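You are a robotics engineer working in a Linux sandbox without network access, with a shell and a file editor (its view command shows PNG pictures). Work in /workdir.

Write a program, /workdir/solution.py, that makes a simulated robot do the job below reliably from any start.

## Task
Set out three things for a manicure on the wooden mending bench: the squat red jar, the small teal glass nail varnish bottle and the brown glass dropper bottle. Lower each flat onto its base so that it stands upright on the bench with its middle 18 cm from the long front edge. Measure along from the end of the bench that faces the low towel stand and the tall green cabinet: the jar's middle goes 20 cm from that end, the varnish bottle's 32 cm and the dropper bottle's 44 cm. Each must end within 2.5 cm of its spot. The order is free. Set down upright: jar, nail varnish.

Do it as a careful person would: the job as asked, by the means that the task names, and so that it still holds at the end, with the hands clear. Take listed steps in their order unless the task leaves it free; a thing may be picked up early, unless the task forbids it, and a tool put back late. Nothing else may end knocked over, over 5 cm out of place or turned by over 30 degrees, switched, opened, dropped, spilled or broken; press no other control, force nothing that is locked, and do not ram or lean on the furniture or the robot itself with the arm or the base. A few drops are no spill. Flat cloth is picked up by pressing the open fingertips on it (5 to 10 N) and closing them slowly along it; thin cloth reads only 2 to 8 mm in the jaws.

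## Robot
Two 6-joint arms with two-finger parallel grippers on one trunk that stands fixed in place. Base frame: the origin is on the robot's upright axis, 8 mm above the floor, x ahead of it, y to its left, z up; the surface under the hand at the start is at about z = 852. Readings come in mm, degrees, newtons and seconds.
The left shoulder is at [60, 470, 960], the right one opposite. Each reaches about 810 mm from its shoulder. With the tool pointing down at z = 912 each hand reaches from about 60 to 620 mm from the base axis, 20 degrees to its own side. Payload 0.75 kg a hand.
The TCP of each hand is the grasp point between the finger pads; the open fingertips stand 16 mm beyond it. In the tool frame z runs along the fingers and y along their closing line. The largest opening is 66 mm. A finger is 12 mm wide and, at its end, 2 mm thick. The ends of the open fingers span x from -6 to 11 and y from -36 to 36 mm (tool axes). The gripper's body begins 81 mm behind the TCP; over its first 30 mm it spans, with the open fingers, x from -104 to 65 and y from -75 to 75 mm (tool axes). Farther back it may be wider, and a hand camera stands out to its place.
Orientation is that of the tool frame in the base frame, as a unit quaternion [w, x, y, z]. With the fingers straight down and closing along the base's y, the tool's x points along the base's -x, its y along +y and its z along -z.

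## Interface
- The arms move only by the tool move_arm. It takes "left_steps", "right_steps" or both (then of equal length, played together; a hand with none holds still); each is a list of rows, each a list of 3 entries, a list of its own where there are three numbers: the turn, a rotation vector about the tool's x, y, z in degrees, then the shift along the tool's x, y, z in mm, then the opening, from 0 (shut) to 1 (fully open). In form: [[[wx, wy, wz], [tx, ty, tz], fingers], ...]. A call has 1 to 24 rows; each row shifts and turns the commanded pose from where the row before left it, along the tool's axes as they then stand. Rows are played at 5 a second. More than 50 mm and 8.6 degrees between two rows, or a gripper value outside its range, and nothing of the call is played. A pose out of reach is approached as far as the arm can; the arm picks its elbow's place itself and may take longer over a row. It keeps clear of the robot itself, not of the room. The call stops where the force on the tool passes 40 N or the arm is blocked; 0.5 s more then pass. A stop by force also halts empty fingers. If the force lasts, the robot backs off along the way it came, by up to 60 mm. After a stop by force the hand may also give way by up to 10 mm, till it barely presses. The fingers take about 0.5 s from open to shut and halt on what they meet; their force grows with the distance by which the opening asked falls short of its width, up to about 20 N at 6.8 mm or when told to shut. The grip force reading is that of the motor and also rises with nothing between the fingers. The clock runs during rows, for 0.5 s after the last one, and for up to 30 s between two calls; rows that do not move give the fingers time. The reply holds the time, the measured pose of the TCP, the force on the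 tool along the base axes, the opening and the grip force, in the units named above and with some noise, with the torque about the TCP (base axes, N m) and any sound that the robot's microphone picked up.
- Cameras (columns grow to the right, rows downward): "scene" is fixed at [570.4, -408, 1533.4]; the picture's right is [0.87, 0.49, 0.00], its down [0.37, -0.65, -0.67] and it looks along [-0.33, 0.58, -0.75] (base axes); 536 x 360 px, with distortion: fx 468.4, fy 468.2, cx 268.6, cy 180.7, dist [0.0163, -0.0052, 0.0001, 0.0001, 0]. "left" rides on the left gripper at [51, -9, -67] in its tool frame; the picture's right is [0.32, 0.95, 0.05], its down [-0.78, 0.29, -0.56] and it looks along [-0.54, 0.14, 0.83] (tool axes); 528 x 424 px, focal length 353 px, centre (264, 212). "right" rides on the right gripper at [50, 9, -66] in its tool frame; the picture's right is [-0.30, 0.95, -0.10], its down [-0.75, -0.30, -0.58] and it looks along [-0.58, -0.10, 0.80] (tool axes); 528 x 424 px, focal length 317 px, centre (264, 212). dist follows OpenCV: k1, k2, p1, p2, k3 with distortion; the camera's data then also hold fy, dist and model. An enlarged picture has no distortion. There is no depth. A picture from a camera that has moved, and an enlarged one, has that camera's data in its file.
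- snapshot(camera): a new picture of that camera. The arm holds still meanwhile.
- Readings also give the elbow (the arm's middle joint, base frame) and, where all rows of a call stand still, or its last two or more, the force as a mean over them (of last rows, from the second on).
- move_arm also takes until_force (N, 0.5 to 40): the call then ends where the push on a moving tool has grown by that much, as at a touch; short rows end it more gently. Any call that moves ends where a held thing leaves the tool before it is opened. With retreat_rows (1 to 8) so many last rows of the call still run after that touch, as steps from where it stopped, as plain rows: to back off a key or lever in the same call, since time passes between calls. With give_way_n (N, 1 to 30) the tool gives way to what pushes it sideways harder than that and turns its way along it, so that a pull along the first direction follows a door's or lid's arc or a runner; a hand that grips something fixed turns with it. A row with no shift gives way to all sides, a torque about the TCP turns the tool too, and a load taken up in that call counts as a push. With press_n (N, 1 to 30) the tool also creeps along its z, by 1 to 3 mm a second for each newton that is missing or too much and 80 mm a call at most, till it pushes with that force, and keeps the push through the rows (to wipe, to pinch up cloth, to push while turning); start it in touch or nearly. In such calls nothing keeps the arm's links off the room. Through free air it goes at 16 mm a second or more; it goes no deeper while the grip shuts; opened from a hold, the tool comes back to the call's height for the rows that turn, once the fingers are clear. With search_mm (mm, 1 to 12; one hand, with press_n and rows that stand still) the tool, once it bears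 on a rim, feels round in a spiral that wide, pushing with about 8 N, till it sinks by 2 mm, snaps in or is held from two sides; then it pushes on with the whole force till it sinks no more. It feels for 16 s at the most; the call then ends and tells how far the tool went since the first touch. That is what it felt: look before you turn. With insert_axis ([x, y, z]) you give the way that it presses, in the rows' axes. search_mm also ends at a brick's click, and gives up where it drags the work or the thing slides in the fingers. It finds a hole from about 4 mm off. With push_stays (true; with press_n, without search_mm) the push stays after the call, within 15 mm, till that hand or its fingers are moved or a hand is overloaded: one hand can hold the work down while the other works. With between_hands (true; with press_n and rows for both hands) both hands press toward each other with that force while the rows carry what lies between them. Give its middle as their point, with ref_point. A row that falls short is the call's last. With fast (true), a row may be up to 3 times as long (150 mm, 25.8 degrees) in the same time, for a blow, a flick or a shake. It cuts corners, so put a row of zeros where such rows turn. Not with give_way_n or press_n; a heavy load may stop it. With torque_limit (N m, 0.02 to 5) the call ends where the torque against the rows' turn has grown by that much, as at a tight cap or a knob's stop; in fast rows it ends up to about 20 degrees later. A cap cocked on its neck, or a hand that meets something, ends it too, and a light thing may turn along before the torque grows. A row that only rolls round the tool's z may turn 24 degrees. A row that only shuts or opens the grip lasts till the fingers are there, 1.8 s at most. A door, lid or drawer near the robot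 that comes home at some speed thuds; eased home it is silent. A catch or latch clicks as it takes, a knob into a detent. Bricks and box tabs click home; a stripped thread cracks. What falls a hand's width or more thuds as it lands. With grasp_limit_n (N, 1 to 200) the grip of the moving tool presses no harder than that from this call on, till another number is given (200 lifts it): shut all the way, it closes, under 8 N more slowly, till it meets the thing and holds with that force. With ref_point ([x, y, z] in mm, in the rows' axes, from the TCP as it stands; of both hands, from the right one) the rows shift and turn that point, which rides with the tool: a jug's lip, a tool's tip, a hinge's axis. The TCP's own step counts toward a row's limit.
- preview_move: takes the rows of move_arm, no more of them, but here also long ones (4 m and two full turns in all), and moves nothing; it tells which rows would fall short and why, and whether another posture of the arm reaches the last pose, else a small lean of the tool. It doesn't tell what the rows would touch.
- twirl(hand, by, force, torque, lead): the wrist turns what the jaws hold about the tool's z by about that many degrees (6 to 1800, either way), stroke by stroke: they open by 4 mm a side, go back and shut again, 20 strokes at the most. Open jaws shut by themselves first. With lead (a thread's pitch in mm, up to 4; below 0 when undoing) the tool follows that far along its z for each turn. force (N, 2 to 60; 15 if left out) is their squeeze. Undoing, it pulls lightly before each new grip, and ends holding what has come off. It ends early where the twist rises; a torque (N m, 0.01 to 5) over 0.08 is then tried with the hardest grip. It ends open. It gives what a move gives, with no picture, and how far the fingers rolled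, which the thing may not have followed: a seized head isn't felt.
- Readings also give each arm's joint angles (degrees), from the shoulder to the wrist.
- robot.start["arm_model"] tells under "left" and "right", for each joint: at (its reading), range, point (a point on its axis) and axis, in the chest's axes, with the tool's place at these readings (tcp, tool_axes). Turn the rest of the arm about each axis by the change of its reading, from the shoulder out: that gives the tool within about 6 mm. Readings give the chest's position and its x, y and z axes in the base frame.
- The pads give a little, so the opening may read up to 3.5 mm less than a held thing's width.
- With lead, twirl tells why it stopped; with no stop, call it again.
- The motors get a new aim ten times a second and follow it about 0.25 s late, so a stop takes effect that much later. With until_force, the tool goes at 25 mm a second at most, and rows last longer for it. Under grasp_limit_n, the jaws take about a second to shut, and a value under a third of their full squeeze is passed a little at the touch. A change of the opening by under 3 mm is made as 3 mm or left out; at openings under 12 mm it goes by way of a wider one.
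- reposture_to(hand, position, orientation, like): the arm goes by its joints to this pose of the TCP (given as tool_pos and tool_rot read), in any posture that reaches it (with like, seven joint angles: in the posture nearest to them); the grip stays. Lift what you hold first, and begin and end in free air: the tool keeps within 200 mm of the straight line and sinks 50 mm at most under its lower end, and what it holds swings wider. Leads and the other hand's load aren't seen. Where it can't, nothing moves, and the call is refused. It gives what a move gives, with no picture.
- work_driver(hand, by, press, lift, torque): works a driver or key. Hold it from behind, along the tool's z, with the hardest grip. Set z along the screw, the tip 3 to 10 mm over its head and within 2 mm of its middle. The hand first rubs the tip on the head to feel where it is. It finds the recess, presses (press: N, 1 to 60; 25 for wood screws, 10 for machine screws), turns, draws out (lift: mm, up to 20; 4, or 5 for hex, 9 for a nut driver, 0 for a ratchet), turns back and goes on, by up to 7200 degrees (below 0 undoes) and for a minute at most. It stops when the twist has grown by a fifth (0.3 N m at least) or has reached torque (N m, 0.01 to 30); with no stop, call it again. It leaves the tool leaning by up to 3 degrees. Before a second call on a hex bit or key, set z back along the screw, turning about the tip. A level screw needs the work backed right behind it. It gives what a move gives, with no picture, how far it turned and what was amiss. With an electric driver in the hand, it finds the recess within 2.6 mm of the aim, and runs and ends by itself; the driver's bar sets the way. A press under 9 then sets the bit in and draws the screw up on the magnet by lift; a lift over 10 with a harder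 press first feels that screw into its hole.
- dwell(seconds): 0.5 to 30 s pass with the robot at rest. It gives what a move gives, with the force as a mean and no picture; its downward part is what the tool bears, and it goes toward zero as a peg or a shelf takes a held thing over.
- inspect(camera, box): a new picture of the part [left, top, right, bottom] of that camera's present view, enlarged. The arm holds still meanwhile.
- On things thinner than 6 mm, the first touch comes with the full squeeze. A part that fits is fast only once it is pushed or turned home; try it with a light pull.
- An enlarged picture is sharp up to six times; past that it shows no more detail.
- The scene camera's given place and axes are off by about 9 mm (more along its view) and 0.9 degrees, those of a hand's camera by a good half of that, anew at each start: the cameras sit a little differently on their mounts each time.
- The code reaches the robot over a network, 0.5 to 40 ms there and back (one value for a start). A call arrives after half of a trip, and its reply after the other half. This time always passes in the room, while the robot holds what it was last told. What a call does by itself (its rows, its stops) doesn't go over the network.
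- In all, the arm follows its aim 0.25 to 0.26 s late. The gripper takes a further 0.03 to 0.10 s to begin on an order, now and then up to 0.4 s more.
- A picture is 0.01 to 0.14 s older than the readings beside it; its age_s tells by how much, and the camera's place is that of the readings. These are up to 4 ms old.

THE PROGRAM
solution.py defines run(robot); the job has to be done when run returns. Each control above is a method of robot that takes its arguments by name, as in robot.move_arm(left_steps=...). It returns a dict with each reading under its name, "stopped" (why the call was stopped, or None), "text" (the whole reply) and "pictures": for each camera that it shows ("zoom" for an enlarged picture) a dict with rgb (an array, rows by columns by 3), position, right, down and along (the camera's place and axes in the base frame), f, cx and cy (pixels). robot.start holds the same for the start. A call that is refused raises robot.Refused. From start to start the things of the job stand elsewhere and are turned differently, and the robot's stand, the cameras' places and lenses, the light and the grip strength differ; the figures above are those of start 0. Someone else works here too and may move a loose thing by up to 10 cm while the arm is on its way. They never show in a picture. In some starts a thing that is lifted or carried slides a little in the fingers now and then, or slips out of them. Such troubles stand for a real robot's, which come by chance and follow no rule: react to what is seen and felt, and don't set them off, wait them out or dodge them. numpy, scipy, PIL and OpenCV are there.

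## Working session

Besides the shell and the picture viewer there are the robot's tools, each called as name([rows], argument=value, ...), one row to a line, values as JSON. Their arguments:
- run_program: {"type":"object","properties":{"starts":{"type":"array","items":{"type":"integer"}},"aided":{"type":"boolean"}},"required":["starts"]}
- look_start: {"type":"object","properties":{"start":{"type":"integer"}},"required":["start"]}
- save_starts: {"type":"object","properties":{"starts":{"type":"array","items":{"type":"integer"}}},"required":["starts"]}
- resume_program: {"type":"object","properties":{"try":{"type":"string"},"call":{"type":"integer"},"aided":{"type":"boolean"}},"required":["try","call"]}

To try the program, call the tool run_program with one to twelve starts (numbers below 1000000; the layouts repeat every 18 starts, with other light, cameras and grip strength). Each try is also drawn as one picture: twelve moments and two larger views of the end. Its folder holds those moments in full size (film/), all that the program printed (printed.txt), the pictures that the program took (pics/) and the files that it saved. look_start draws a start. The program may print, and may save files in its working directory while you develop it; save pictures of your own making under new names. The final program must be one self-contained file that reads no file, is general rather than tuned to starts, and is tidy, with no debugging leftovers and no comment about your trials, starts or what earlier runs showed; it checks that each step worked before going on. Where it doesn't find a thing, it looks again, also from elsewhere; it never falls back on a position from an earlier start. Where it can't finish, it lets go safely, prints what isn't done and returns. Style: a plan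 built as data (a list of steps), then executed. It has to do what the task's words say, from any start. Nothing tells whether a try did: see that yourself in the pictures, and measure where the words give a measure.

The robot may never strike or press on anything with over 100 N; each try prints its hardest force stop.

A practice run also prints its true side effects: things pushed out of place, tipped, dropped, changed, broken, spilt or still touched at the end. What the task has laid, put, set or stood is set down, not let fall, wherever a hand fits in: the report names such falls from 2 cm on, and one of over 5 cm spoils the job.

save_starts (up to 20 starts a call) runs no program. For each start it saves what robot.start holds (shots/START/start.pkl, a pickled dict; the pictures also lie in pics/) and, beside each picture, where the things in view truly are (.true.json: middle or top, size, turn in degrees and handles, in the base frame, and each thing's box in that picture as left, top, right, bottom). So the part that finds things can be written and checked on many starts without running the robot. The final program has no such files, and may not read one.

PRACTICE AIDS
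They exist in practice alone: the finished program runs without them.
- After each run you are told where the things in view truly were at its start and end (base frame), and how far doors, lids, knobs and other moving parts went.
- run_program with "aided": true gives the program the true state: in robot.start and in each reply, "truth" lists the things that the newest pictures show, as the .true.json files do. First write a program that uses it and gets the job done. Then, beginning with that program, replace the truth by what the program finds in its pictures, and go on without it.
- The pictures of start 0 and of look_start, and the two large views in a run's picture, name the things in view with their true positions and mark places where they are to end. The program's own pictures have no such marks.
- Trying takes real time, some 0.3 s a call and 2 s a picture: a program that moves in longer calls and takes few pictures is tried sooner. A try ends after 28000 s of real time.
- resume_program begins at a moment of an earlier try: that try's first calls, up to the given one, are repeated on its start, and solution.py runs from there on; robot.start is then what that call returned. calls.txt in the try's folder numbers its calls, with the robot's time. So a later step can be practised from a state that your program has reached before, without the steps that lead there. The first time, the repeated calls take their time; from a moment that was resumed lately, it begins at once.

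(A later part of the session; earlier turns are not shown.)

View /workdir/pics/a.png

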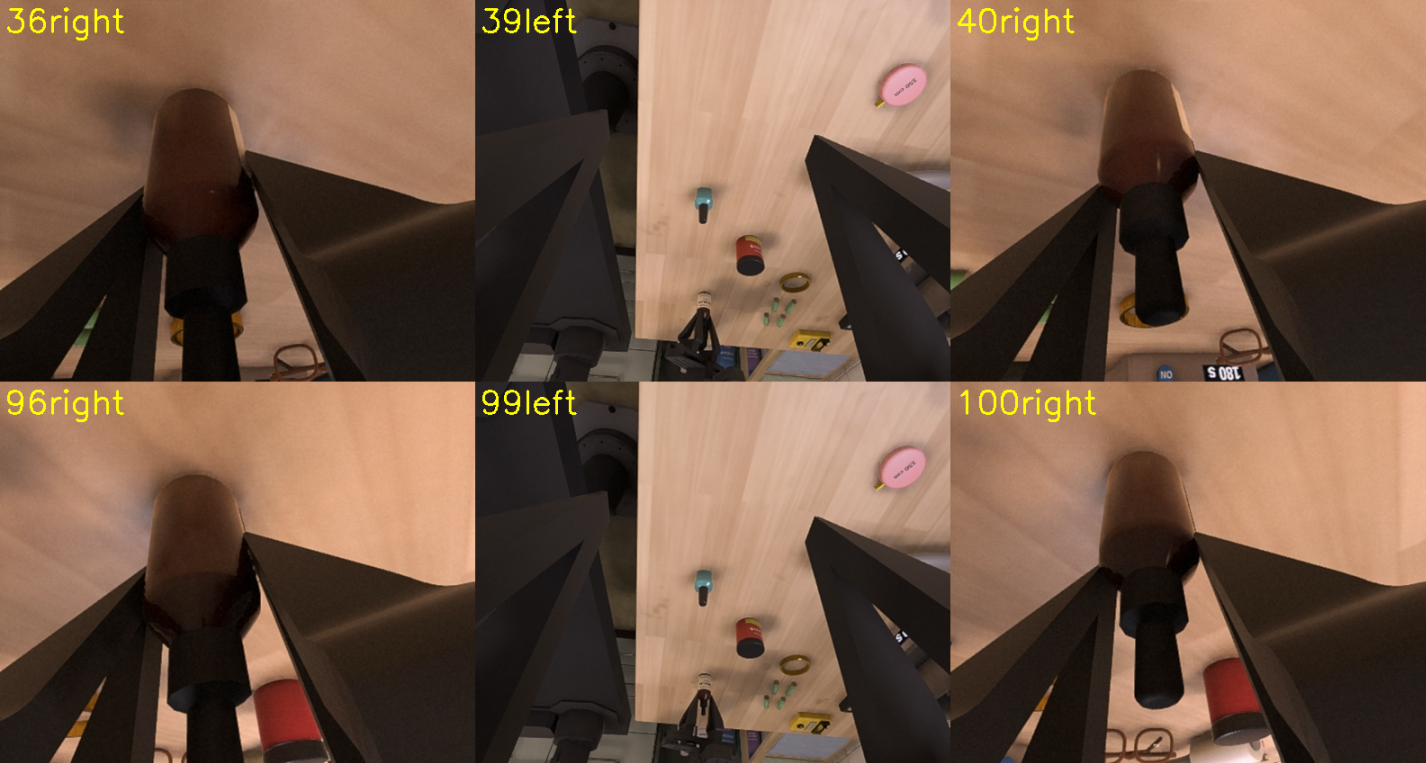

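run_program(starts=[2000,2003,2006,2009,2012,2015,31417,52718,77777,123457,404041,900001])

```text
start 2000: the program ran to its end; ended at 300 s after 258 calls; force stops 0; side effects: none; picture: runs/025_start2000/film.png
truly, at the start (base frame, mm): face scrub jar middle [410.0, 60.0, 895.0], turned -165.0 degrees; mending bench top [488.0, 766.0, 863.0], turned -90.0 degrees; nail varnish middle [336.0, 298.0, 899.0], turned 125.0 degrees; dropper bottle middle [302.0, -25.0, 909.0], turned -106.0 degrees; lint roller middle [572.0, 306.0, 889.0], turned -170.0 degrees; folded glasses middle [554.0, 146.0, 884.0], turned -85.0 degrees; battery middle [536.0, -114.0, 870.0], turned -80.0 degrees; sewing tape measure middle [519.0, 431.0, 871.0], turned -120.0 degrees; bangle middle [525.0, 16.0, 869.0], turned -180.0 degrees; battery middle [537.0, -189.0, 870.0], turned -75.0 degrees; battery middle [576.0, -114.0, 870.0], turned -90.0 degrees; battery middle [577.0, -189.0, 870.0], turned -85.0 degrees; thread spool middle [490.0, 556.0, 888.0], turned -180.0 degrees; top right bench drawer middle [433.0, -135.0, 711.0], slid to 0.0 (shut 0.0, open 408.0); ultrasonic cleaner button middle [691.0, 67.0, 893.0], slid to -0.0 (shut 0.0, open 3.0); thread spool middle [490.0, 596.0, 888.0], turned -180.0 degrees
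truly, at the end (base frame, mm): face scrub jar middle [378.0, -186.0, 895.0], turned -166.0 degrees; mending bench top [488.0, 766.0, 863.0], turned -90.0 degrees; nail varnish middle [379.0, -64.0, 899.0], turned 126.0 degrees; dropper bottle middle [377.0, 54.0, 909.0], turned -108.0 degrees; thread spool middle [490.0, 556.0, 888.0], turned -180.0 degrees; sewing tape measure middle [519.0, 431.0, 871.0], turned -120.0 degrees; thread spool middle [490.0, 596.0, 888.0], turned -180.0 degrees; lint roller middle [572.0, 306.0, 889.0], turned -170.0 degrees; empty bobbin middle [550.0, 561.0, 869.0], turned -180.0 degrees; empty bobbin middle [550.0, 596.0, 869.0], turned -180.0 degrees; battery middle [537.0, -189.0, 870.0], turned -75.0 degrees; battery test button middle [659.0, -273.0, 887.0], slid to -0.0 (shut 0.0, open 3.0); battery middle [577.0, -189.0, 870.0], turned -85.0 degrees; size tab middle [519.0, 706.0, 864.0], turned -100.0 degrees; folded glasses middle [554.0, 146.0, 884.0], turned -85.0 degrees
truly, parts that move: top right bench drawer slides from 0 (shut) to 408 (open) mm: 0 at the start, 0 to 0 on the way, 0 at the end; ultrasonic cleaner button slides from 0 (shut) to 3 (open) mm: -0 at the start, -0 to -0 on the way, -0 at the end; battery test button slides from 0 (shut) to 3 (open) mm: -0 at the start, -0 to -0 on the way, -0 at the end; sewing machine handwheel turns from 0 (shut) to 360 (open) degrees: 0 at the start, 0 to 0 on the way, 0 at the end; sewing machine run switch turns from -10 (shut) to 10 (open) degrees: -10 at the start, -10 to -10 on the way, -10 at the end; label print button slides from 0 (shut) to 3 (open) mm: -0 at the start, -0 to -0 on the way, -0 at the end; battery tester front contact spring slides from 0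 (shut) to 4 (open) mm: -0 at the start, -0 to -0 on the way, -0 at the end
carry: the dropper bottle has slid in the jaws

start 2003: the program ran to its end; ended at 472 s after 387 calls; force stops 0; side effects: none; picture: runs/025_start2003/film.png
truly, at the start (base frame, mm): face scrub jar middle [479.0, 40.0, 885.0], turned -58.0 degrees; mending bench top [579.0, 698.0, 853.0], turned -83.0 degrees; nail varnish middle [538.0, 242.0, 891.0], turned -138.0 degrees; dropper bottle middle [466.0, -237.0, 899.0], turned 180.0 degrees; coat button middle [608.0, 701.0, 855.0], turned -173.0 degrees; size tab middle [615.0, 641.0, 854.0], turned -93.0 degrees; thread spool middle [598.0, 529.0, 878.0], turned -173.0 degrees; coat button middle [658.0, 707.0, 855.0], turned -173.0 degrees; thread spool middle [602.0, 489.0, 878.0], turned -173.0 degrees; cocktail napkin middle [618.0, 861.0, 854.0], its own corners [[522.0, 947.0, 854.0], [531.0, 770.0, 854.0], [708.0, 777.0, 854.0], [700.0, 954.0, 854.0]], 100% lying open; empty bobbin middle [658.0, 536.0, 859.0], turned -173.0 degrees; empty bobbin middle [661.0, 501.0, 859.0], turned -173.0 degrees; stitch count dial middle [758.0, 698.0, 891.0], turned to 0.0 degrees (shut 0.0, open 90.0)
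truly, at the end (base frame, mm): face scrub jar middle [571.0, -261.0, 885.0], turned -60.0 degrees; mending bench top [579.0, 698.0, 853.0], turned -83.0 degrees; nail varnish middle [556.0, -141.0, 891.0], turned -137.0 degrees; dropper bottle middle [543.0, -21.0, 899.0], turned 179.0 degrees; thread spool middle [602.0, 489.0, 878.0], turned -173.0 degrees; thread spool middle [598.0, 529.0, 878.0], turned -173.0 degrees; sewing tape measure middle [644.0, 369.0, 861.0], turned -113.0 degrees; empty bobbin middle [661.0, 501.0, 859.0], turned -173.0 degrees; empty bobbin middle [658.0, 536.0, 859.0], turned -173.0 degrees
truly, parts that move: stitch count dial turns from 0 (shut) to 90 (open) degrees: 0 at the start, 0 to 0 on the way, 0 at the end; ultrasonic cleaner button slides from 0 (shut) to 3 (open) mm: -0 at the start, -0 to -0 on the way, -0 at the end; battery test button slides from 0 (shut) to 3 (open) mm: -0 at the start, -0 to -0 on the way, -0 at the end; label print button slides from 0 (shut) to 3 (open) mm: -0 at the start, -0 to -0 on the way, -0 at the end; second right bench drawer slides from 0 (shut) to 408 (open) mm: 0 at the start, 0 to 0 on the way, 0 at the end; battery tester front contact spring slides from 0 (shut) to 4 (open) mm: -0 at the start, -0 to -0 on the way, -0 at the end; battery charger front contact spring slides from 0 (shut) to 4 (open) mm: -0 at the start, -0 to -0 on the way, -0 at the end; label text dial turns from 0 (shut) to 180 (open) degrees: 0 at the start, 0 to 0 on the way, 0 at the end
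approach: the jar is not where it was
let_go: the jar is not where it was
let_go: the jar is not where it was
carry: the nail varnish has slid in the jaws

start 2006: the program ran to its end; ended at 307 s after 243 calls; force stops 0; side effects: none; picture: runs/025_start2006/film.png
truly, at the start (base frame, mm): face scrub jar middle [362.0, 14.0, 883.0], turned 13.0 degrees; mending bench top [499.0, 824.0, 853.0], turned -89.0 degrees; nail varnish middle [463.0, 174.0, 892.0], turned 50.0 degrees; dropper bottle middle [278.0, -160.0, 899.0], turned 107.0 degrees; battery middle [562.0, -129.0, 860.0], turned -74.0 degrees; folded glasses middle [574.0, 206.0, 874.0], turned -84.0 degrees; bangle middle [547.0, 75.0, 859.0], turned -179.0 degrees; battery middle [560.0, -54.0, 860.0], turned -79.0 degrees; battery middle [602.0, -128.0, 860.0], turned -84.0 degrees; battery middle [600.0, -53.0, 860.0], turned -89.0 degrees; lint roller middle [590.0, 366.0, 879.0], turned -169.0 degrees; battery test button middle [686.0, -211.0, 876.0], slid to -0.0 (shut 0.0, open 3.0); ultrasonic cleaner button middle [713.0, 129.0, 883.0], slid to -0.0 (shut 0.0, open 3.0); battery tester middle [717.0, -211.0, 868.0], turned -89.0 degrees; sewing tape measure middle [534.0, 491.0, 861.0], turned -119.0 degrees
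truly, at the end (base frame, mm): face scrub jar middle [406.0, -123.0, 883.0], turned 26.0 degrees; mending bench top [499.0, 824.0, 853.0], turned -89.0 degrees; nail varnish middle [399.0, -7.0, 892.0], turned 50.0 degrees; dropper bottle middle [398.0, 117.0, 899.0], turned 107.0 degrees; lint roller middle [590.0, 366.0, 879.0], turned -169.0 degrees; sewing tape measure middle [534.0, 491.0, 861.0], turned -119.0 degrees; thread spool middle [504.0, 614.0, 878.0], turned -179.0 degrees; thread spool middle [503.0, 654.0, 878.0], turned -179.0 degrees; empty bobbin middle [564.0, 621.0, 859.0], turned -179.0 degrees; folded glasses middle [574.0, 206.0, 874.0], turned -84.0 degrees; empty bobbin middle [563.0, 656.0, 859.0], turned -179.0 degrees
truly, parts that move: battery test button slides from 0 (shut) to 3 (open) mm: -0 at the start, -0 to -0 on the way, -0 at the end; ultrasonic cleaner button slides from 0 (shut) to 3 (open) mm: -0 at the start, -0 to -0 on the way, -0 at the end; top right bench drawer slides from 0 (shut) to 408 (open) mm: 0 at the start, 0 to 0 on the way, 0 at the end; battery tester front contact spring slides from 0 (shut) to 4 (open) mm: -0 at the start, -0 to -0 on the way, -0 at the end; second right bench drawer slides from 0 (shut) to 408 (open) mm: 0 at the start, 0 to 0 on the way, 0 at the end
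approach: the jar is not where it was
let_go: the jar is not where it was
let_go: the jar is not where it was

start 2009: the program ran to its end; ended at 230 s after 192 calls; force stops 0; side effects: none; picture: runs/025_start2009/film.png
truly, at the start (base frame, mm): face scrub jar middle [350.0, -93.0, 881.0], turned -42.0 degrees; mending bench top [544.0, 801.0, 851.0], turned -90.0 degrees; nail varnish middle [533.0, 161.0, 884.0], turned -167.0 degrees; dropper bottle middle [458.0, -77.0, 897.0], turned -160.0 degrees; folded glasses middle [600.0, 181.0, 872.0], turned -85.0 degrees; battery middle [545.0, -57.0, 857.0], turned -70.0 degrees; bangle middle [569.0, 51.0, 857.0], turned 180.0 degrees; battery middle [577.0, -154.0, 857.0], turned -75.0 degrees; lint roller middle [621.0, 341.0, 877.0], turned -170.0 degrees; battery middle [617.0, -154.0, 857.0], turned -85.0 degrees; battery middle [618.0, -79.0, 857.0], turned -90.0 degrees; top right bench drawer middle [475.0, -98.0, 698.0], slid to 0.0 (shut 0.0, open 408.0); battery test button middle [698.0, -240.0, 874.0], slid to -0.0 (shut 0.0, open 3.0); ultrasonic cleaner button middle [736.0, 100.0, 881.0], slid to -0.0 (shut 0.0, open 3.0)
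truly, at the end (base frame, mm): face scrub jar middle [417.0, -145.0, 881.0], turned -41.0 degrees; mending bench top [544.0, 801.0, 851.0], turned -90.0 degrees; nail varnish middle [420.0, -26.0, 884.0], turned -168.0 degrees; dropper bottle middle [420.0, 93.0, 897.0], turned -157.0 degrees; sewing tape measure middle [569.0, 467.0, 858.0], turned -120.0 degrees; lint roller middle [621.0, 341.0, 877.0], turned -170.0 degrees; thread spool middle [543.0, 591.0, 876.0], turned 180.0 degrees; thread spool middle [543.0, 631.0, 876.0], turned 180.0 degrees; empty bobbin middle [603.0, 596.0, 857.0], turned 180.0 degrees; empty bobbin middle [603.0, 631.0, 857.0], turned 180.0 degrees; folded glasses middle [600.0, 181.0, 872.0], turned -85.0 degrees
truly, parts that move: top right bench drawer slides from 0 (shut) to 408 (open) mm: 0 at the start, 0 to 0 on the way, 0 at the end; battery test button slides from 0 (shut) to 3 (open) mm: -0 at the start, -0 to -0 on the way, -0 at the end; ultrasonic cleaner button slides from 0 (shut) to 3 (open) mm: -0 at the start, -0 to -0 on the way, -0 at the end; battery tester front contact spring slides from 0 (shut) to 4 (open) mm: -0 at the start, -0 to -0 on the way, -0 at the end; battery charger front contact spring slides from 0 (shut) to 4 (open) mm: -0 at the start, -0 to -0 on the way, -0 at the end; second right bench drawer slides from 0 (shut) to 408 (open) mm: 0 at the start, 0 to 0 on the way, 0 at the end; label print button slides from 0 (shut) to 3 (open) mm: -0 at the start, -0 to -0 on the way, -0 at the end

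start 2012: the program ran to its end; ended at 215 s after 189 calls; force stops 0; side effects: none; picture: runs/025_start2012/film.png
truly, at the start (base frame, mm): face scrub jar middle [324.0, -13.0, 891.0], turned -134.0 degrees; nail varnish middle [312.0, 194.0, 898.0], turned -173.0 degrees; dropper bottle middle [425.0, -75.0, 906.0], turned 95.0 degrees; bangle middle [559.0, 46.0, 866.0], turned 178.0 degrees; folded glasses middle [593.0, 175.0, 881.0], turned -87.0 degrees; battery middle [562.0, -159.0, 867.0], turned -77.0 degrees; battery middle [565.0, -84.0, 867.0], turned -82.0 degrees; lint roller middle [618.0, 334.0, 886.0], turned -172.0 degrees; battery middle [602.0, -160.0, 867.0], turned -87.0 degrees; battery middle [605.0, -85.0, 867.0], turned -92.0 degrees
truly, at the end (base frame, mm): face scrub jar middle [404.0, -148.0, 891.0], turned -134.0 degrees; nail varnish middle [407.0, -29.0, 898.0], turned -173.0 degrees; dropper bottle middle [411.0, 91.0, 906.0], turned 94.0 degrees; sewing tape measure middle [570.0, 462.0, 868.0], turned -122.0 degrees; lint roller middle [618.0, 334.0, 886.0], turned -172.0 degrees; folded glasses middle [593.0, 175.0, 881.0], turned -87.0 degrees; battery middle [562.0, -159.0, 867.0], turned -77.0 degrees
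truly, parts that move: battery test button slides from 0 (shut) to 3 (open) mm: -0 at the start, -0 to -0 on the way, -0 at the end; battery tester front contact spring slides from 0 (shut) to 4 (open) mm: -0 at the start, -0 to -0 on the way, -0 at the end; top right bench drawer slides from 0 (shut) to 408 (open) mm: 0 at the start, 0 to 0 on the way, 0 at the end; ultrasonic cleaner button slides from 0 (shut) to 3 (open) mm: -0 at the start, -0 to -0 on the way, -0 at the end; battery charger front contact spring slides from 0 (shut) to 4 (open) mm: -0 at the start, -0 to -0 on the way, -0 at the end; battery charger middle contact spring slides from 0 (shut) to 4 (open) mm: -0 at the start, -0 to -0 on the way, -0 at the end; second right bench drawer slides from 0 (shut) to 408 (open) mm: 0 at the start, 0 to 0 on the way, 0 at the end

start 2015: the program ran to its end; ended at 303 s after 240 calls; force stops 0; side effects: none; picture: runs/025_start2015/film.png
truly, at the start (base frame, mm): face scrub jar middle [415.0, 16.0, 888.0], turned -78.0 degrees; mending bench top [604.0, 779.0, 857.0], turned -94.0 degrees; nail varnish middle [545.0, 114.0, 895.0], turned 156.0 degrees; dropper bottle middle [291.0, -108.0, 903.0], turned 85.0 degrees; battery middle [575.0, -177.0, 864.0], turned -79.0 degrees; battery middle [580.0, -102.0, 864.0], turned -84.0 degrees; battery middle [615.0, -180.0, 864.0], turned -89.0 degrees; battery middle [620.0, -105.0, 864.0], turned -94.0 degrees; bangle middle [580.0, 29.0, 863.0], turned 176.0 degrees; folded glasses middle [619.0, 156.0, 878.0], turned -89.0 degrees
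truly, at the end (base frame, mm): face scrub jar middle [413.0, -161.0, 888.0], turned -81.0 degrees; mending bench top [604.0, 779.0, 857.0], turned -94.0 degrees; nail varnish middle [422.0, -42.0, 895.0], turned 156.0 degrees; dropper bottle middle [434.0, 80.0, 903.0], turned 86.0 degrees; thread spool middle [589.0, 569.0, 882.0], turned 176.0 degrees; sewing tape measure middle [607.0, 443.0, 865.0], turned -124.0 degrees; lint roller middle [651.0, 314.0, 883.0], turned -174.0 degrees; thread spool middle [592.0, 609.0, 882.0], turned 176.0 degrees; empty bobbin middle [649.0, 570.0, 863.0], turned 176.0 degrees; battery middle [575.0, -177.0, 864.0], turned -79.0 degrees; empty bobbin middle [652.0, 605.0, 863.0], turned 176.0 degrees
truly, parts that move: battery test button slides from 0 (shut) to 3 (open) mm: -0 at the start, -0 to -0 on the way, -0 at the end; top right bench drawer slides from 0 (shut) to 408 (open) mm: 0 at the start, 0 to 0 on the way, 0 at the end; ultrasonic cleaner button slides from 0 (shut) to 3 (open) mm: -0 at the start, -0 to -0 on the way, -0 at the end; battery tester front contact spring slides from 0 (shut) to 4 (open) mm: -0 at the start, -0 to -0 on the way, -0 at the end; battery charger front contact spring slides from 0 (shut) to 4 (open) mm: -0 at the start, -0 to -0 on the way, -0 at the end; second right bench drawer slides from 0 (shut) to 408 (open) mm: 0 at the start, 0 to 0 on the way, 0 at the end
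approach: the jar is not where it was
let_go: the jar is not where it was
let_go: the jar is not where it was

start 31417: the program ran to its end; ended at 249 s after 201 calls; force stops 0; side effects: none; picture: runs/025_start31417/film.png
truly, at the start (base frame, mm): face scrub jar middle [290.0, 134.0, 891.0], turned -158.0 degrees; nail varnish middle [454.0, 83.0, 900.0], turned 119.0 degrees; dropper bottle middle [294.0, -89.0, 907.0], turned -7.0 degrees; bangle middle [554.0, 8.0, 867.0], turned -179.0 degrees; folded glasses middle [582.0, 138.0, 882.0], turned -84.0 degrees; battery middle [565.0, -122.0, 868.0], turned -79.0 degrees; battery middle [566.0, -197.0, 868.0], turned -74.0 degrees; battery middle [605.0, -121.0, 868.0], turned -89.0 degrees; lint roller middle [600.0, 299.0, 887.0], turned -169.0 degrees; battery middle [606.0, -196.0, 868.0], turned -84.0 degrees
truly, at the end (base frame, mm): face scrub jar middle [410.0, -188.0, 891.0], turned -161.0 degrees; nail varnish middle [404.0, -76.0, 900.0], turned 119.0 degrees; dropper bottle middle [404.0, 48.0, 907.0], turned -7.0 degrees; thread spool middle [517.0, 548.0, 886.0], turned -179.0 degrees; sewing tape measure middle [546.0, 424.0, 869.0], turned -119.0 degrees; lint roller middle [600.0, 299.0, 887.0], turned -169.0 degrees; battery middle [566.0, -197.0, 868.0], turned -74.0 degrees; battery middle [606.0, -196.0, 868.0], turned -84.0 degrees; battery test button middle [689.0, -280.0, 884.0], slid to -0.0 (shut 0.0, open 3.0)
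truly, parts that move: battery test button slides from 0 (shut) to 3 (open) mm: -0 at the start, -0 to -0 on the way, -0 at the end; battery tester front contact spring slides from 0 (shut) to 4 (open) mm: -0 at the start, -0 to -0 on the way, -0 at the end; ultrasonic cleaner button slides from 0 (shut) to 3 (open) mm: -0 at the start, -0 to -0 on the way, -0 at the end; top right bench drawer slides from 0 (shut) to 408 (open) mm: 0 at the start, 0 to 0 on the way, 0 at the end; second right bench drawer slides from 0 (shut) to 408 (open) mm: 0 at the start, 0 to 0 on the way, 0 at the end; battery charger front contact spring slides from 0 (shut) to 4 (open) mm: -0 at the start, -0 to -0 on the way, -0 at the end

start 52718: the program ran to its end; ended at 214 s after 192 calls; force stops 0; side effects: none; picture: runs/025_start52718/film.png
truly, at the start (base frame, mm): face scrub jar middle [324.0, -13.0, 891.0], turned -134.0 degrees; mending bench top [553.0, 797.0, 860.0], turned -92.0 degrees; nail varnish middle [312.0, 194.0, 898.0], turned -173.0 degrees; dropper bottle middle [425.0, -74.0, 906.0], turned 95.0 degrees; battery middle [565.0, -84.0, 867.0], turned -82.0 degrees; bangle middle [559.0, 46.0, 866.0], turned 178.0 degrees; battery middle [562.0, -159.0, 867.0], turned -77.0 degrees; folded glasses middle [593.0, 175.0, 881.0], turned -87.0 degrees; battery middle [605.0, -85.0, 867.0], turned -92.0 degrees; battery middle [602.0, -160.0, 867.0], turned -87.0 degrees; lint roller middle [618.0, 334.0, 886.0], turned -172.0 degrees
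truly, at the end (base frame, mm): face scrub jar middle [403.0, -147.0, 891.0], turned -134.0 degrees; mending bench top [553.0, 797.0, 860.0], turned -92.0 degrees; nail varnish middle [408.0, -29.0, 898.0], turned -173.0 degrees; dropper bottle middle [411.0, 92.0, 906.0], turned 94.0 degrees; sewing tape measure middle [570.0, 462.0, 868.0], turned -122.0 degrees; lint roller middle [618.0, 334.0, 886.0], turned -172.0 degrees; thread spool middle [546.0, 587.0, 885.0], turned 178.0 degrees; thread spool middle [548.0, 627.0, 885.0], turned 178.0 degrees; empty bobbin middle [607.0, 590.0, 866.0], turned 178.0 degrees; empty bobbin middle [608.0, 625.0, 866.0], turned 178.0 degrees; folded glasses middle [593.0, 175.0, 881.0], turned -87.0 degrees; battery middle [562.0, -159.0, 867.0], turned -77.0 degrees
truly, parts that move: battery test button slides from 0 (shut) to 3 (open) mm: -0 at the start, -0 to -0 on the way, -0 at the end; top right bench drawer slides from 0 (shut) to 408 (open) mm: 0 at the start, 0 to 0 on the way, 0 at the end; ultrasonic cleaner button slides from 0 (shut) to 3 (open) mm: -0 at the start, -0 to -0 on the way, -0 at the end; battery tester front contact spring slides from 0 (shut) to 4 (open) mm: -0 at the start, -0 to -0 on the way, -0 at the end; second right bench drawer slides from 0 (shut) to 408 (open) mm: 0 at the start, 0 to 0 on the way, 0 at the end; battery charger middle contact spring slides from 0 (shut) to 4 (open) mm: -0 at the start, -0 to -0 on the way, -0 at the end

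start 77777: the program ran to its end; ended at 309 s after 251 calls; force stops 0; side effects: none; picture: runs/025_start77777/film.png
truly, at the start (base frame, mm): face scrub jar middle [415.0, 15.0, 888.0], turned -78.0 degrees; nail varnish middle [545.0, 114.0, 895.0], turned 156.0 degrees; dropper bottle middle [291.0, -108.0, 903.0], turned 85.0 degrees; battery middle [580.0, -102.0, 864.0], turned -84.0 degrees; bangle middle [580.0, 28.0, 863.0], turned 176.0 degrees; battery middle [575.0, -177.0, 864.0], turned -79.0 degrees; folded glasses middle [619.0, 156.0, 878.0], turned -89.0 degrees; battery middle [620.0, -105.0, 864.0], turned -94.0 degrees; battery middle [614.0, -180.0, 864.0], turned -89.0 degrees; lint roller middle [651.0, 314.0, 883.0], turned -174.0 degrees
truly, at the end (base frame, mm): face scrub jar middle [412.0, -159.0, 888.0], turned -78.0 degrees; nail varnish middle [427.0, -34.0, 895.0], turned 157.0 degrees; dropper bottle middle [430.0, 84.0, 903.0], turned 86.0 degrees; sewing tape measure middle [608.0, 443.0, 865.0], turned -124.0 degrees; lint roller middle [651.0, 314.0, 883.0], turned -174.0 degrees; battery middle [575.0, -177.0, 864.0], turned -79.0 degrees
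truly, parts that move: battery test button slides from 0 (shut) to 3 (open) mm: -0 at the start, -0 to -0 on the way, -0 at the end; top right bench drawer slides from 0 (shut) to 408 (open) mm: 0 at the start, 0 to 0 on the way, 0 at the end; battery tester front contact spring slides from 0 (shut) to 4 (open) mm: -0 at the start, -0 to -0 on the way, -0 at the end; ultrasonic cleaner button slides from 0 (shut) to 3 (open) mm: -0 at the start, -0 to -0 on the way, -0 at the end; battery charger front contact spring slides from 0 (shut) to 4 (open) mm: -0 at the start, -0 to -0 on the way, -0 at the end; label print button slides from 0 (shut) to 3 (open) mm: -0 at the start, -0 to -0 on the way, -0 at the end; label printer switch turns from -10 (shut) to 10 (open) degrees: -10 at the start, -10 to -10 on the way, -10 at the end; battery charger middle contact spring slides from 0 (shut) to 4 (open) mm: -0 at the start, -0 to -0 on the way, -0 at the end
lift: the dropper bottle is not where it was

start 123457: the program ran to its end; ended at 242 s after 211 calls; force stops 0; side effects: none; picture: runs/025_start123457/film.png
truly, at the start (base frame, mm): face scrub jar middle [317.0, 145.0, 882.0], turned 105.0 degrees; nail varnish middle [545.0, 213.0, 889.0], turned 178.0 degrees; dropper bottle middle [313.0, -32.0, 896.0], turned -8.0 degrees; battery middle [577.0, -105.0, 857.0], turned -86.0 degrees; battery middle [568.0, -180.0, 857.0], turned -81.0 degrees; folded glasses middle [625.0, 151.0, 871.0], turned -91.0 degrees; bangle middle [581.0, 25.0, 856.0], turned 174.0 degrees; battery middle [616.0, -110.0, 857.0], turned -96.0 degrees; battery middle [608.0, -184.0, 857.0], turned -91.0 degrees; lint roller middle [663.0, 308.0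, 876.0], turned -176.0 degrees; top right bench drawer middle [472.0, -114.0, 698.0], slid to 0.0 (shut 0.0, open 408.0)
truly, at the end (base frame, mm): face scrub jar middle [414.0, -156.0, 882.0], turned 104.0 degrees; nail varnish middle [426.0, -36.0, 889.0], turned 178.0 degrees; dropper bottle middle [438.0, 84.0, 896.0], turned -7.0 degrees; thread spool middle [611.0, 565.0, 875.0], turned 174.0 degrees; sewing tape measure middle [624.0, 439.0, 858.0], turned -126.0 degrees; lint roller middle [663.0, 308.0, 876.0], turned -176.0 degrees; battery middle [568.0, -180.0, 857.0], turned -81.0 degrees; battery test button middle [680.0, -278.0, 874.0], slid to -0.0 (shut 0.0, open 3.0)
truly, parts that move: top right bench drawer slides from 0 (shut) to 408 (open) mm: 0 at the start, 0 to 0 on the way, 0 at the end; battery test button slides from 0 (shut) to 3 (open) mm: -0 at the start, -0 to -0 on the way, -0 at the end; second right bench drawer slides from 0 (shut) to 408 (open) mm: 0 at the start, 0 to 0 on the way, 0 at the end; ultrasonic cleaner button slides from 0 (shut) to 3 (open) mm: -0 at the start, -0 to -0 on the way, -0 at the end; battery charger front contact spring slides from 0 (shut) to 4 (open) mm: -0 at the start, -0 to -0 on the way, -0 at the end; label print button slides from 0 (shut) to 3 (open) mm: -0 at the start, -0 to -0 on the way, -0 at the end; label text dial turns from 0 (shut) to 180 (open) degrees: 0 at the start, 0 to 0 on the way, 0 at the end; label printer switch turns from -10 (shut) to 10 (open) degrees: -10 at the start, -10 to -10 on the way, -10 at the end

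start 404041: the program ran to its end; ended at 302 s after 252 calls; force stops 0; side effects: none; picture: runs/025_start404041/film.png
truly, at the start (base frame, mm): face scrub jar middle [317.0, 145.0, 882.0], turned 105.0 degrees; nail varnish middle [545.0, 213.0, 889.0], turned 178.0 degrees; dropper bottle middle [313.0, -32.0, 896.0], turned -8.0 degrees; battery middle [577.0, -105.0, 857.0], turned -86.0 degrees; battery middle [568.0, -180.0, 857.0], turned -81.0 degrees; bangle middle [581.0, 25.0, 856.0], turned 174.0 degrees; folded glasses middle [625.0, 151.0, 871.0], turned -91.0 degrees; battery middle [616.0, -110.0, 857.0], turned -96.0 degrees; battery middle [608.0, -184.0, 857.0], turned -91.0 degrees; lint roller middle [663.0, 308.0, 876.0], turned -176.0 degrees
truly, at the end (base frame, mm): face scrub jar middle [414.0, -154.0, 882.0], turned 106.0 degrees; nail varnish middle [425.0, -34.0, 889.0], turned 178.0 degrees; dropper bottle middle [439.0, 83.0, 896.0], turned -7.0 degrees; thread spool middle [611.0, 565.0, 875.0], turned 174.0 degrees; sewing tape measure middle [624.0, 439.0, 858.0], turned -126.0 degrees; lint roller middle [663.0, 308.0, 876.0], turned -176.0 degrees; battery middle [568.0, -180.0, 857.0], turned -81.0 degrees; battery test button middle [680.0, -278.0, 874.0], slid to -0.0 (shut 0.0, open 3.0)
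truly, parts that move: battery test button slides from 0 (shut) to 3 (open) mm: -0 at the start, -0 to -0 on the way, -0 at the end; battery tester front contact spring slides from 0 (shut) to 4 (open) mm: -0 at the start, -0 to -0 on the way, -0 at the end; top right bench drawer slides from 0 (shut) to 408 (open) mm: 0 at the start, 0 to 0 on the way, 0 at the end; ultrasonic cleaner button slides from 0 (shut) to 3 (open) mm: -0 at the start, -0 to -0 on the way, -0 at the end; battery charger front contact spring slides from 0 (shut) to 4 (open) mm: -0 at the start, -0 to -0 on the way, -0 at the end; battery charger middle contact spring slides from 0 (shut) to 4 (open) mm: -0 at the start, -0 to -0 on the way, -0 at the end; label print button slides from 0 (shut) to 3 (open) mm: -0 at the start, -0 to -0 on the way, -0 at the end; label text dial turns from 0 (shut) to 180 (open) degrees: 0 at the start, 0 to 0 on the way, 0 at the end
approach: the jar is not seen from close by
let_go: the jar is not where it was
let_go: the jar is not where it was

start 900001: the program ran to its end; ended at 219 s after 187 calls; force stops 0; side effects: none; picture: runs/025_start900001/film.png
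truly, at the start (base frame, mm): face scrub jar middle [351.0, -90.0, 899.0], turned -176.0 degrees; nail varnish middle [357.0, 248.0, 903.0], turned -60.0 degrees; dropper bottle middle [268.0, -113.0, 914.0], turned 160.0 degrees; folded glasses middle [593.0, 132.0, 889.0], turned -87.0 degrees; bangle middle [559.0, 3.0, 874.0], turned 178.0 degrees; battery middle [565.0, -127.0, 874.0], turned -82.0 degrees; battery middle [563.0, -202.0, 874.0], turned -77.0 degrees; lint roller middle [618.0, 292.0, 894.0], turned -172.0 degrees; battery middle [605.0, -128.0, 874.0], turned -92.0 degrees; battery middle [603.0, -203.0, 874.0], turned -87.0 degrees
truly, at the end (base frame, mm): face scrub jar middle [404.0, -197.0, 899.0], turned -176.0 degrees; nail varnish middle [406.0, -74.0, 903.0], turned -60.0 degrees; dropper bottle middle [411.0, 48.0, 914.0], turned 159.0 degrees; thread spool middle [545.0, 544.0, 893.0], turned 178.0 degrees; sewing tape measure middle [569.0, 419.0, 875.0], turned -122.0 degrees; lint roller middle [618.0, 292.0, 894.0], turned -172.0 degrees; battery middle [563.0, -202.0, 874.0], turned -77.0 degrees; battery middle [603.0, -203.0, 874.0], turned -87.0 degrees; battery test button middle [682.0, -291.0, 891.0], slid to -0.0 (shut 0.0, open 3.0)
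truly, parts that move: battery test button slides from 0 (shut) to 3 (open) mm: -0 at the start, -0 to -0 on the way, -0 at the end; battery tester front contact spring slides from 0 (shut) to 4 (open) mm: -0 at the start, -0 to -0 on the way, -0 at the end; top right bench drawer slides from 0 (shut) to 408 (open) mm: 0 at the start, 0 to 0 on the way, 0 at the end; ultrasonic cleaner button slides from 0 (shut) to 3 (open) mm: -0 at the start, -0 to -0 on the way, -0 at the end; second right bench drawer slides from 0 (shut) to 408 (open) mm: 0 at the start, 0 to 0 on the way, 0 at the end
```

```bash
cd /workdir && cat >> ends.txt <<'E'
2000 378 -186 379 -64 377 54
2003 571 -261 556 -141 543 -21
2006 406 -123 399 -7 398 117
2009 417 -145 420 -26 420 93
2012 404 -148 407 -29 411 91
2015 413 -161 422 -42 434 80
31417 410 -188 404 -76 404 48
52718 403 -147 408 -29 411 92
77777 412 -159 427 -34 430 84
123457 414 -156 426 -36 438 84
404041 414 -154 425 -34 439 83
900001 404 -197 406 -74 411 48
E
python ends.py 1000; cat ends.py; cmp solution.py final_v1.py && echo same
```

```text
1008 [1.9 3.3 5.4]
1009 [2. 4. 1.]
1010 [1.3 5.6 4. ]
1011 [2.1 3.9 2.9]
1012 [0.4 2.4 2.1]
1013 [0.6 3.1 3.9]
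1014 [11.7  3.6  7.1]
1015 [3.1 1.5 6. ]
1016 [3.3 2.9 0.9]
1017 [5.7 5.8 1.7]
1018 [1.8 7.9 2.4]
1019 [2.7 1.5 2.2]
1020 [3.7 2.7 4.9]
1021 [4.7 5.  3. ]
1022 [2.  3.8 1. ]
1023 [4.5 2.2 0.4]
1024 [0.9 2.2 1.1]
1025 [2.4 1.5 2.1]
2000 [1.2 3.7 2.4]
2003 [5.1 3.3 3.7]
2006 [6.4 0.9 5.3]
2009 [2.7 2.5 1.2]
2012 [1.7 0.6 0.8]
2015 [2.7 2.6 1.5]
31417 [7.1 2.2 2.1]
52718 [2.  1.6 1.3]
77777 [3.9 7.3 5.8]
123457 [4.4 3.5 3. ]
404041 [5.2 4.3 3.1]
900001 [5.  2.1 0.6]
import ana,numpy as np,sys
for l in open('ends.txt'):
    st,*v=map(float,l.split());st=int(st)
    if st<int(sys.argv[1]): continue
    e=[ana.inb(st,[*p,0])[:2]-[180,a] for p,a in zip(np.reshape(v,(3,2)),(200,320,440))];print(st,np.linalg.norm(e,axis=1))
same
```

View /workdir/runs/025_start2003/film.png

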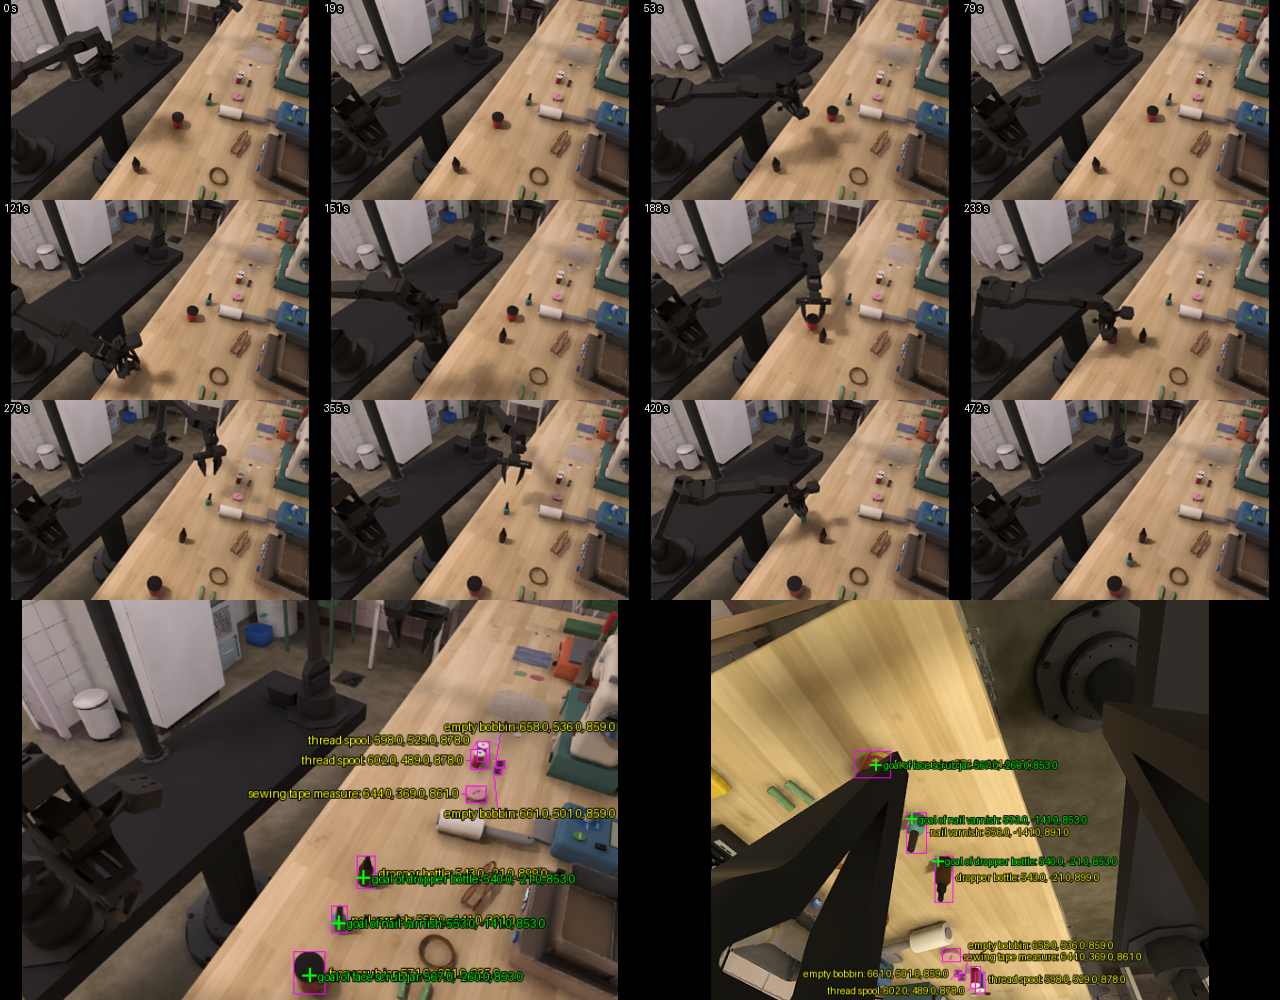

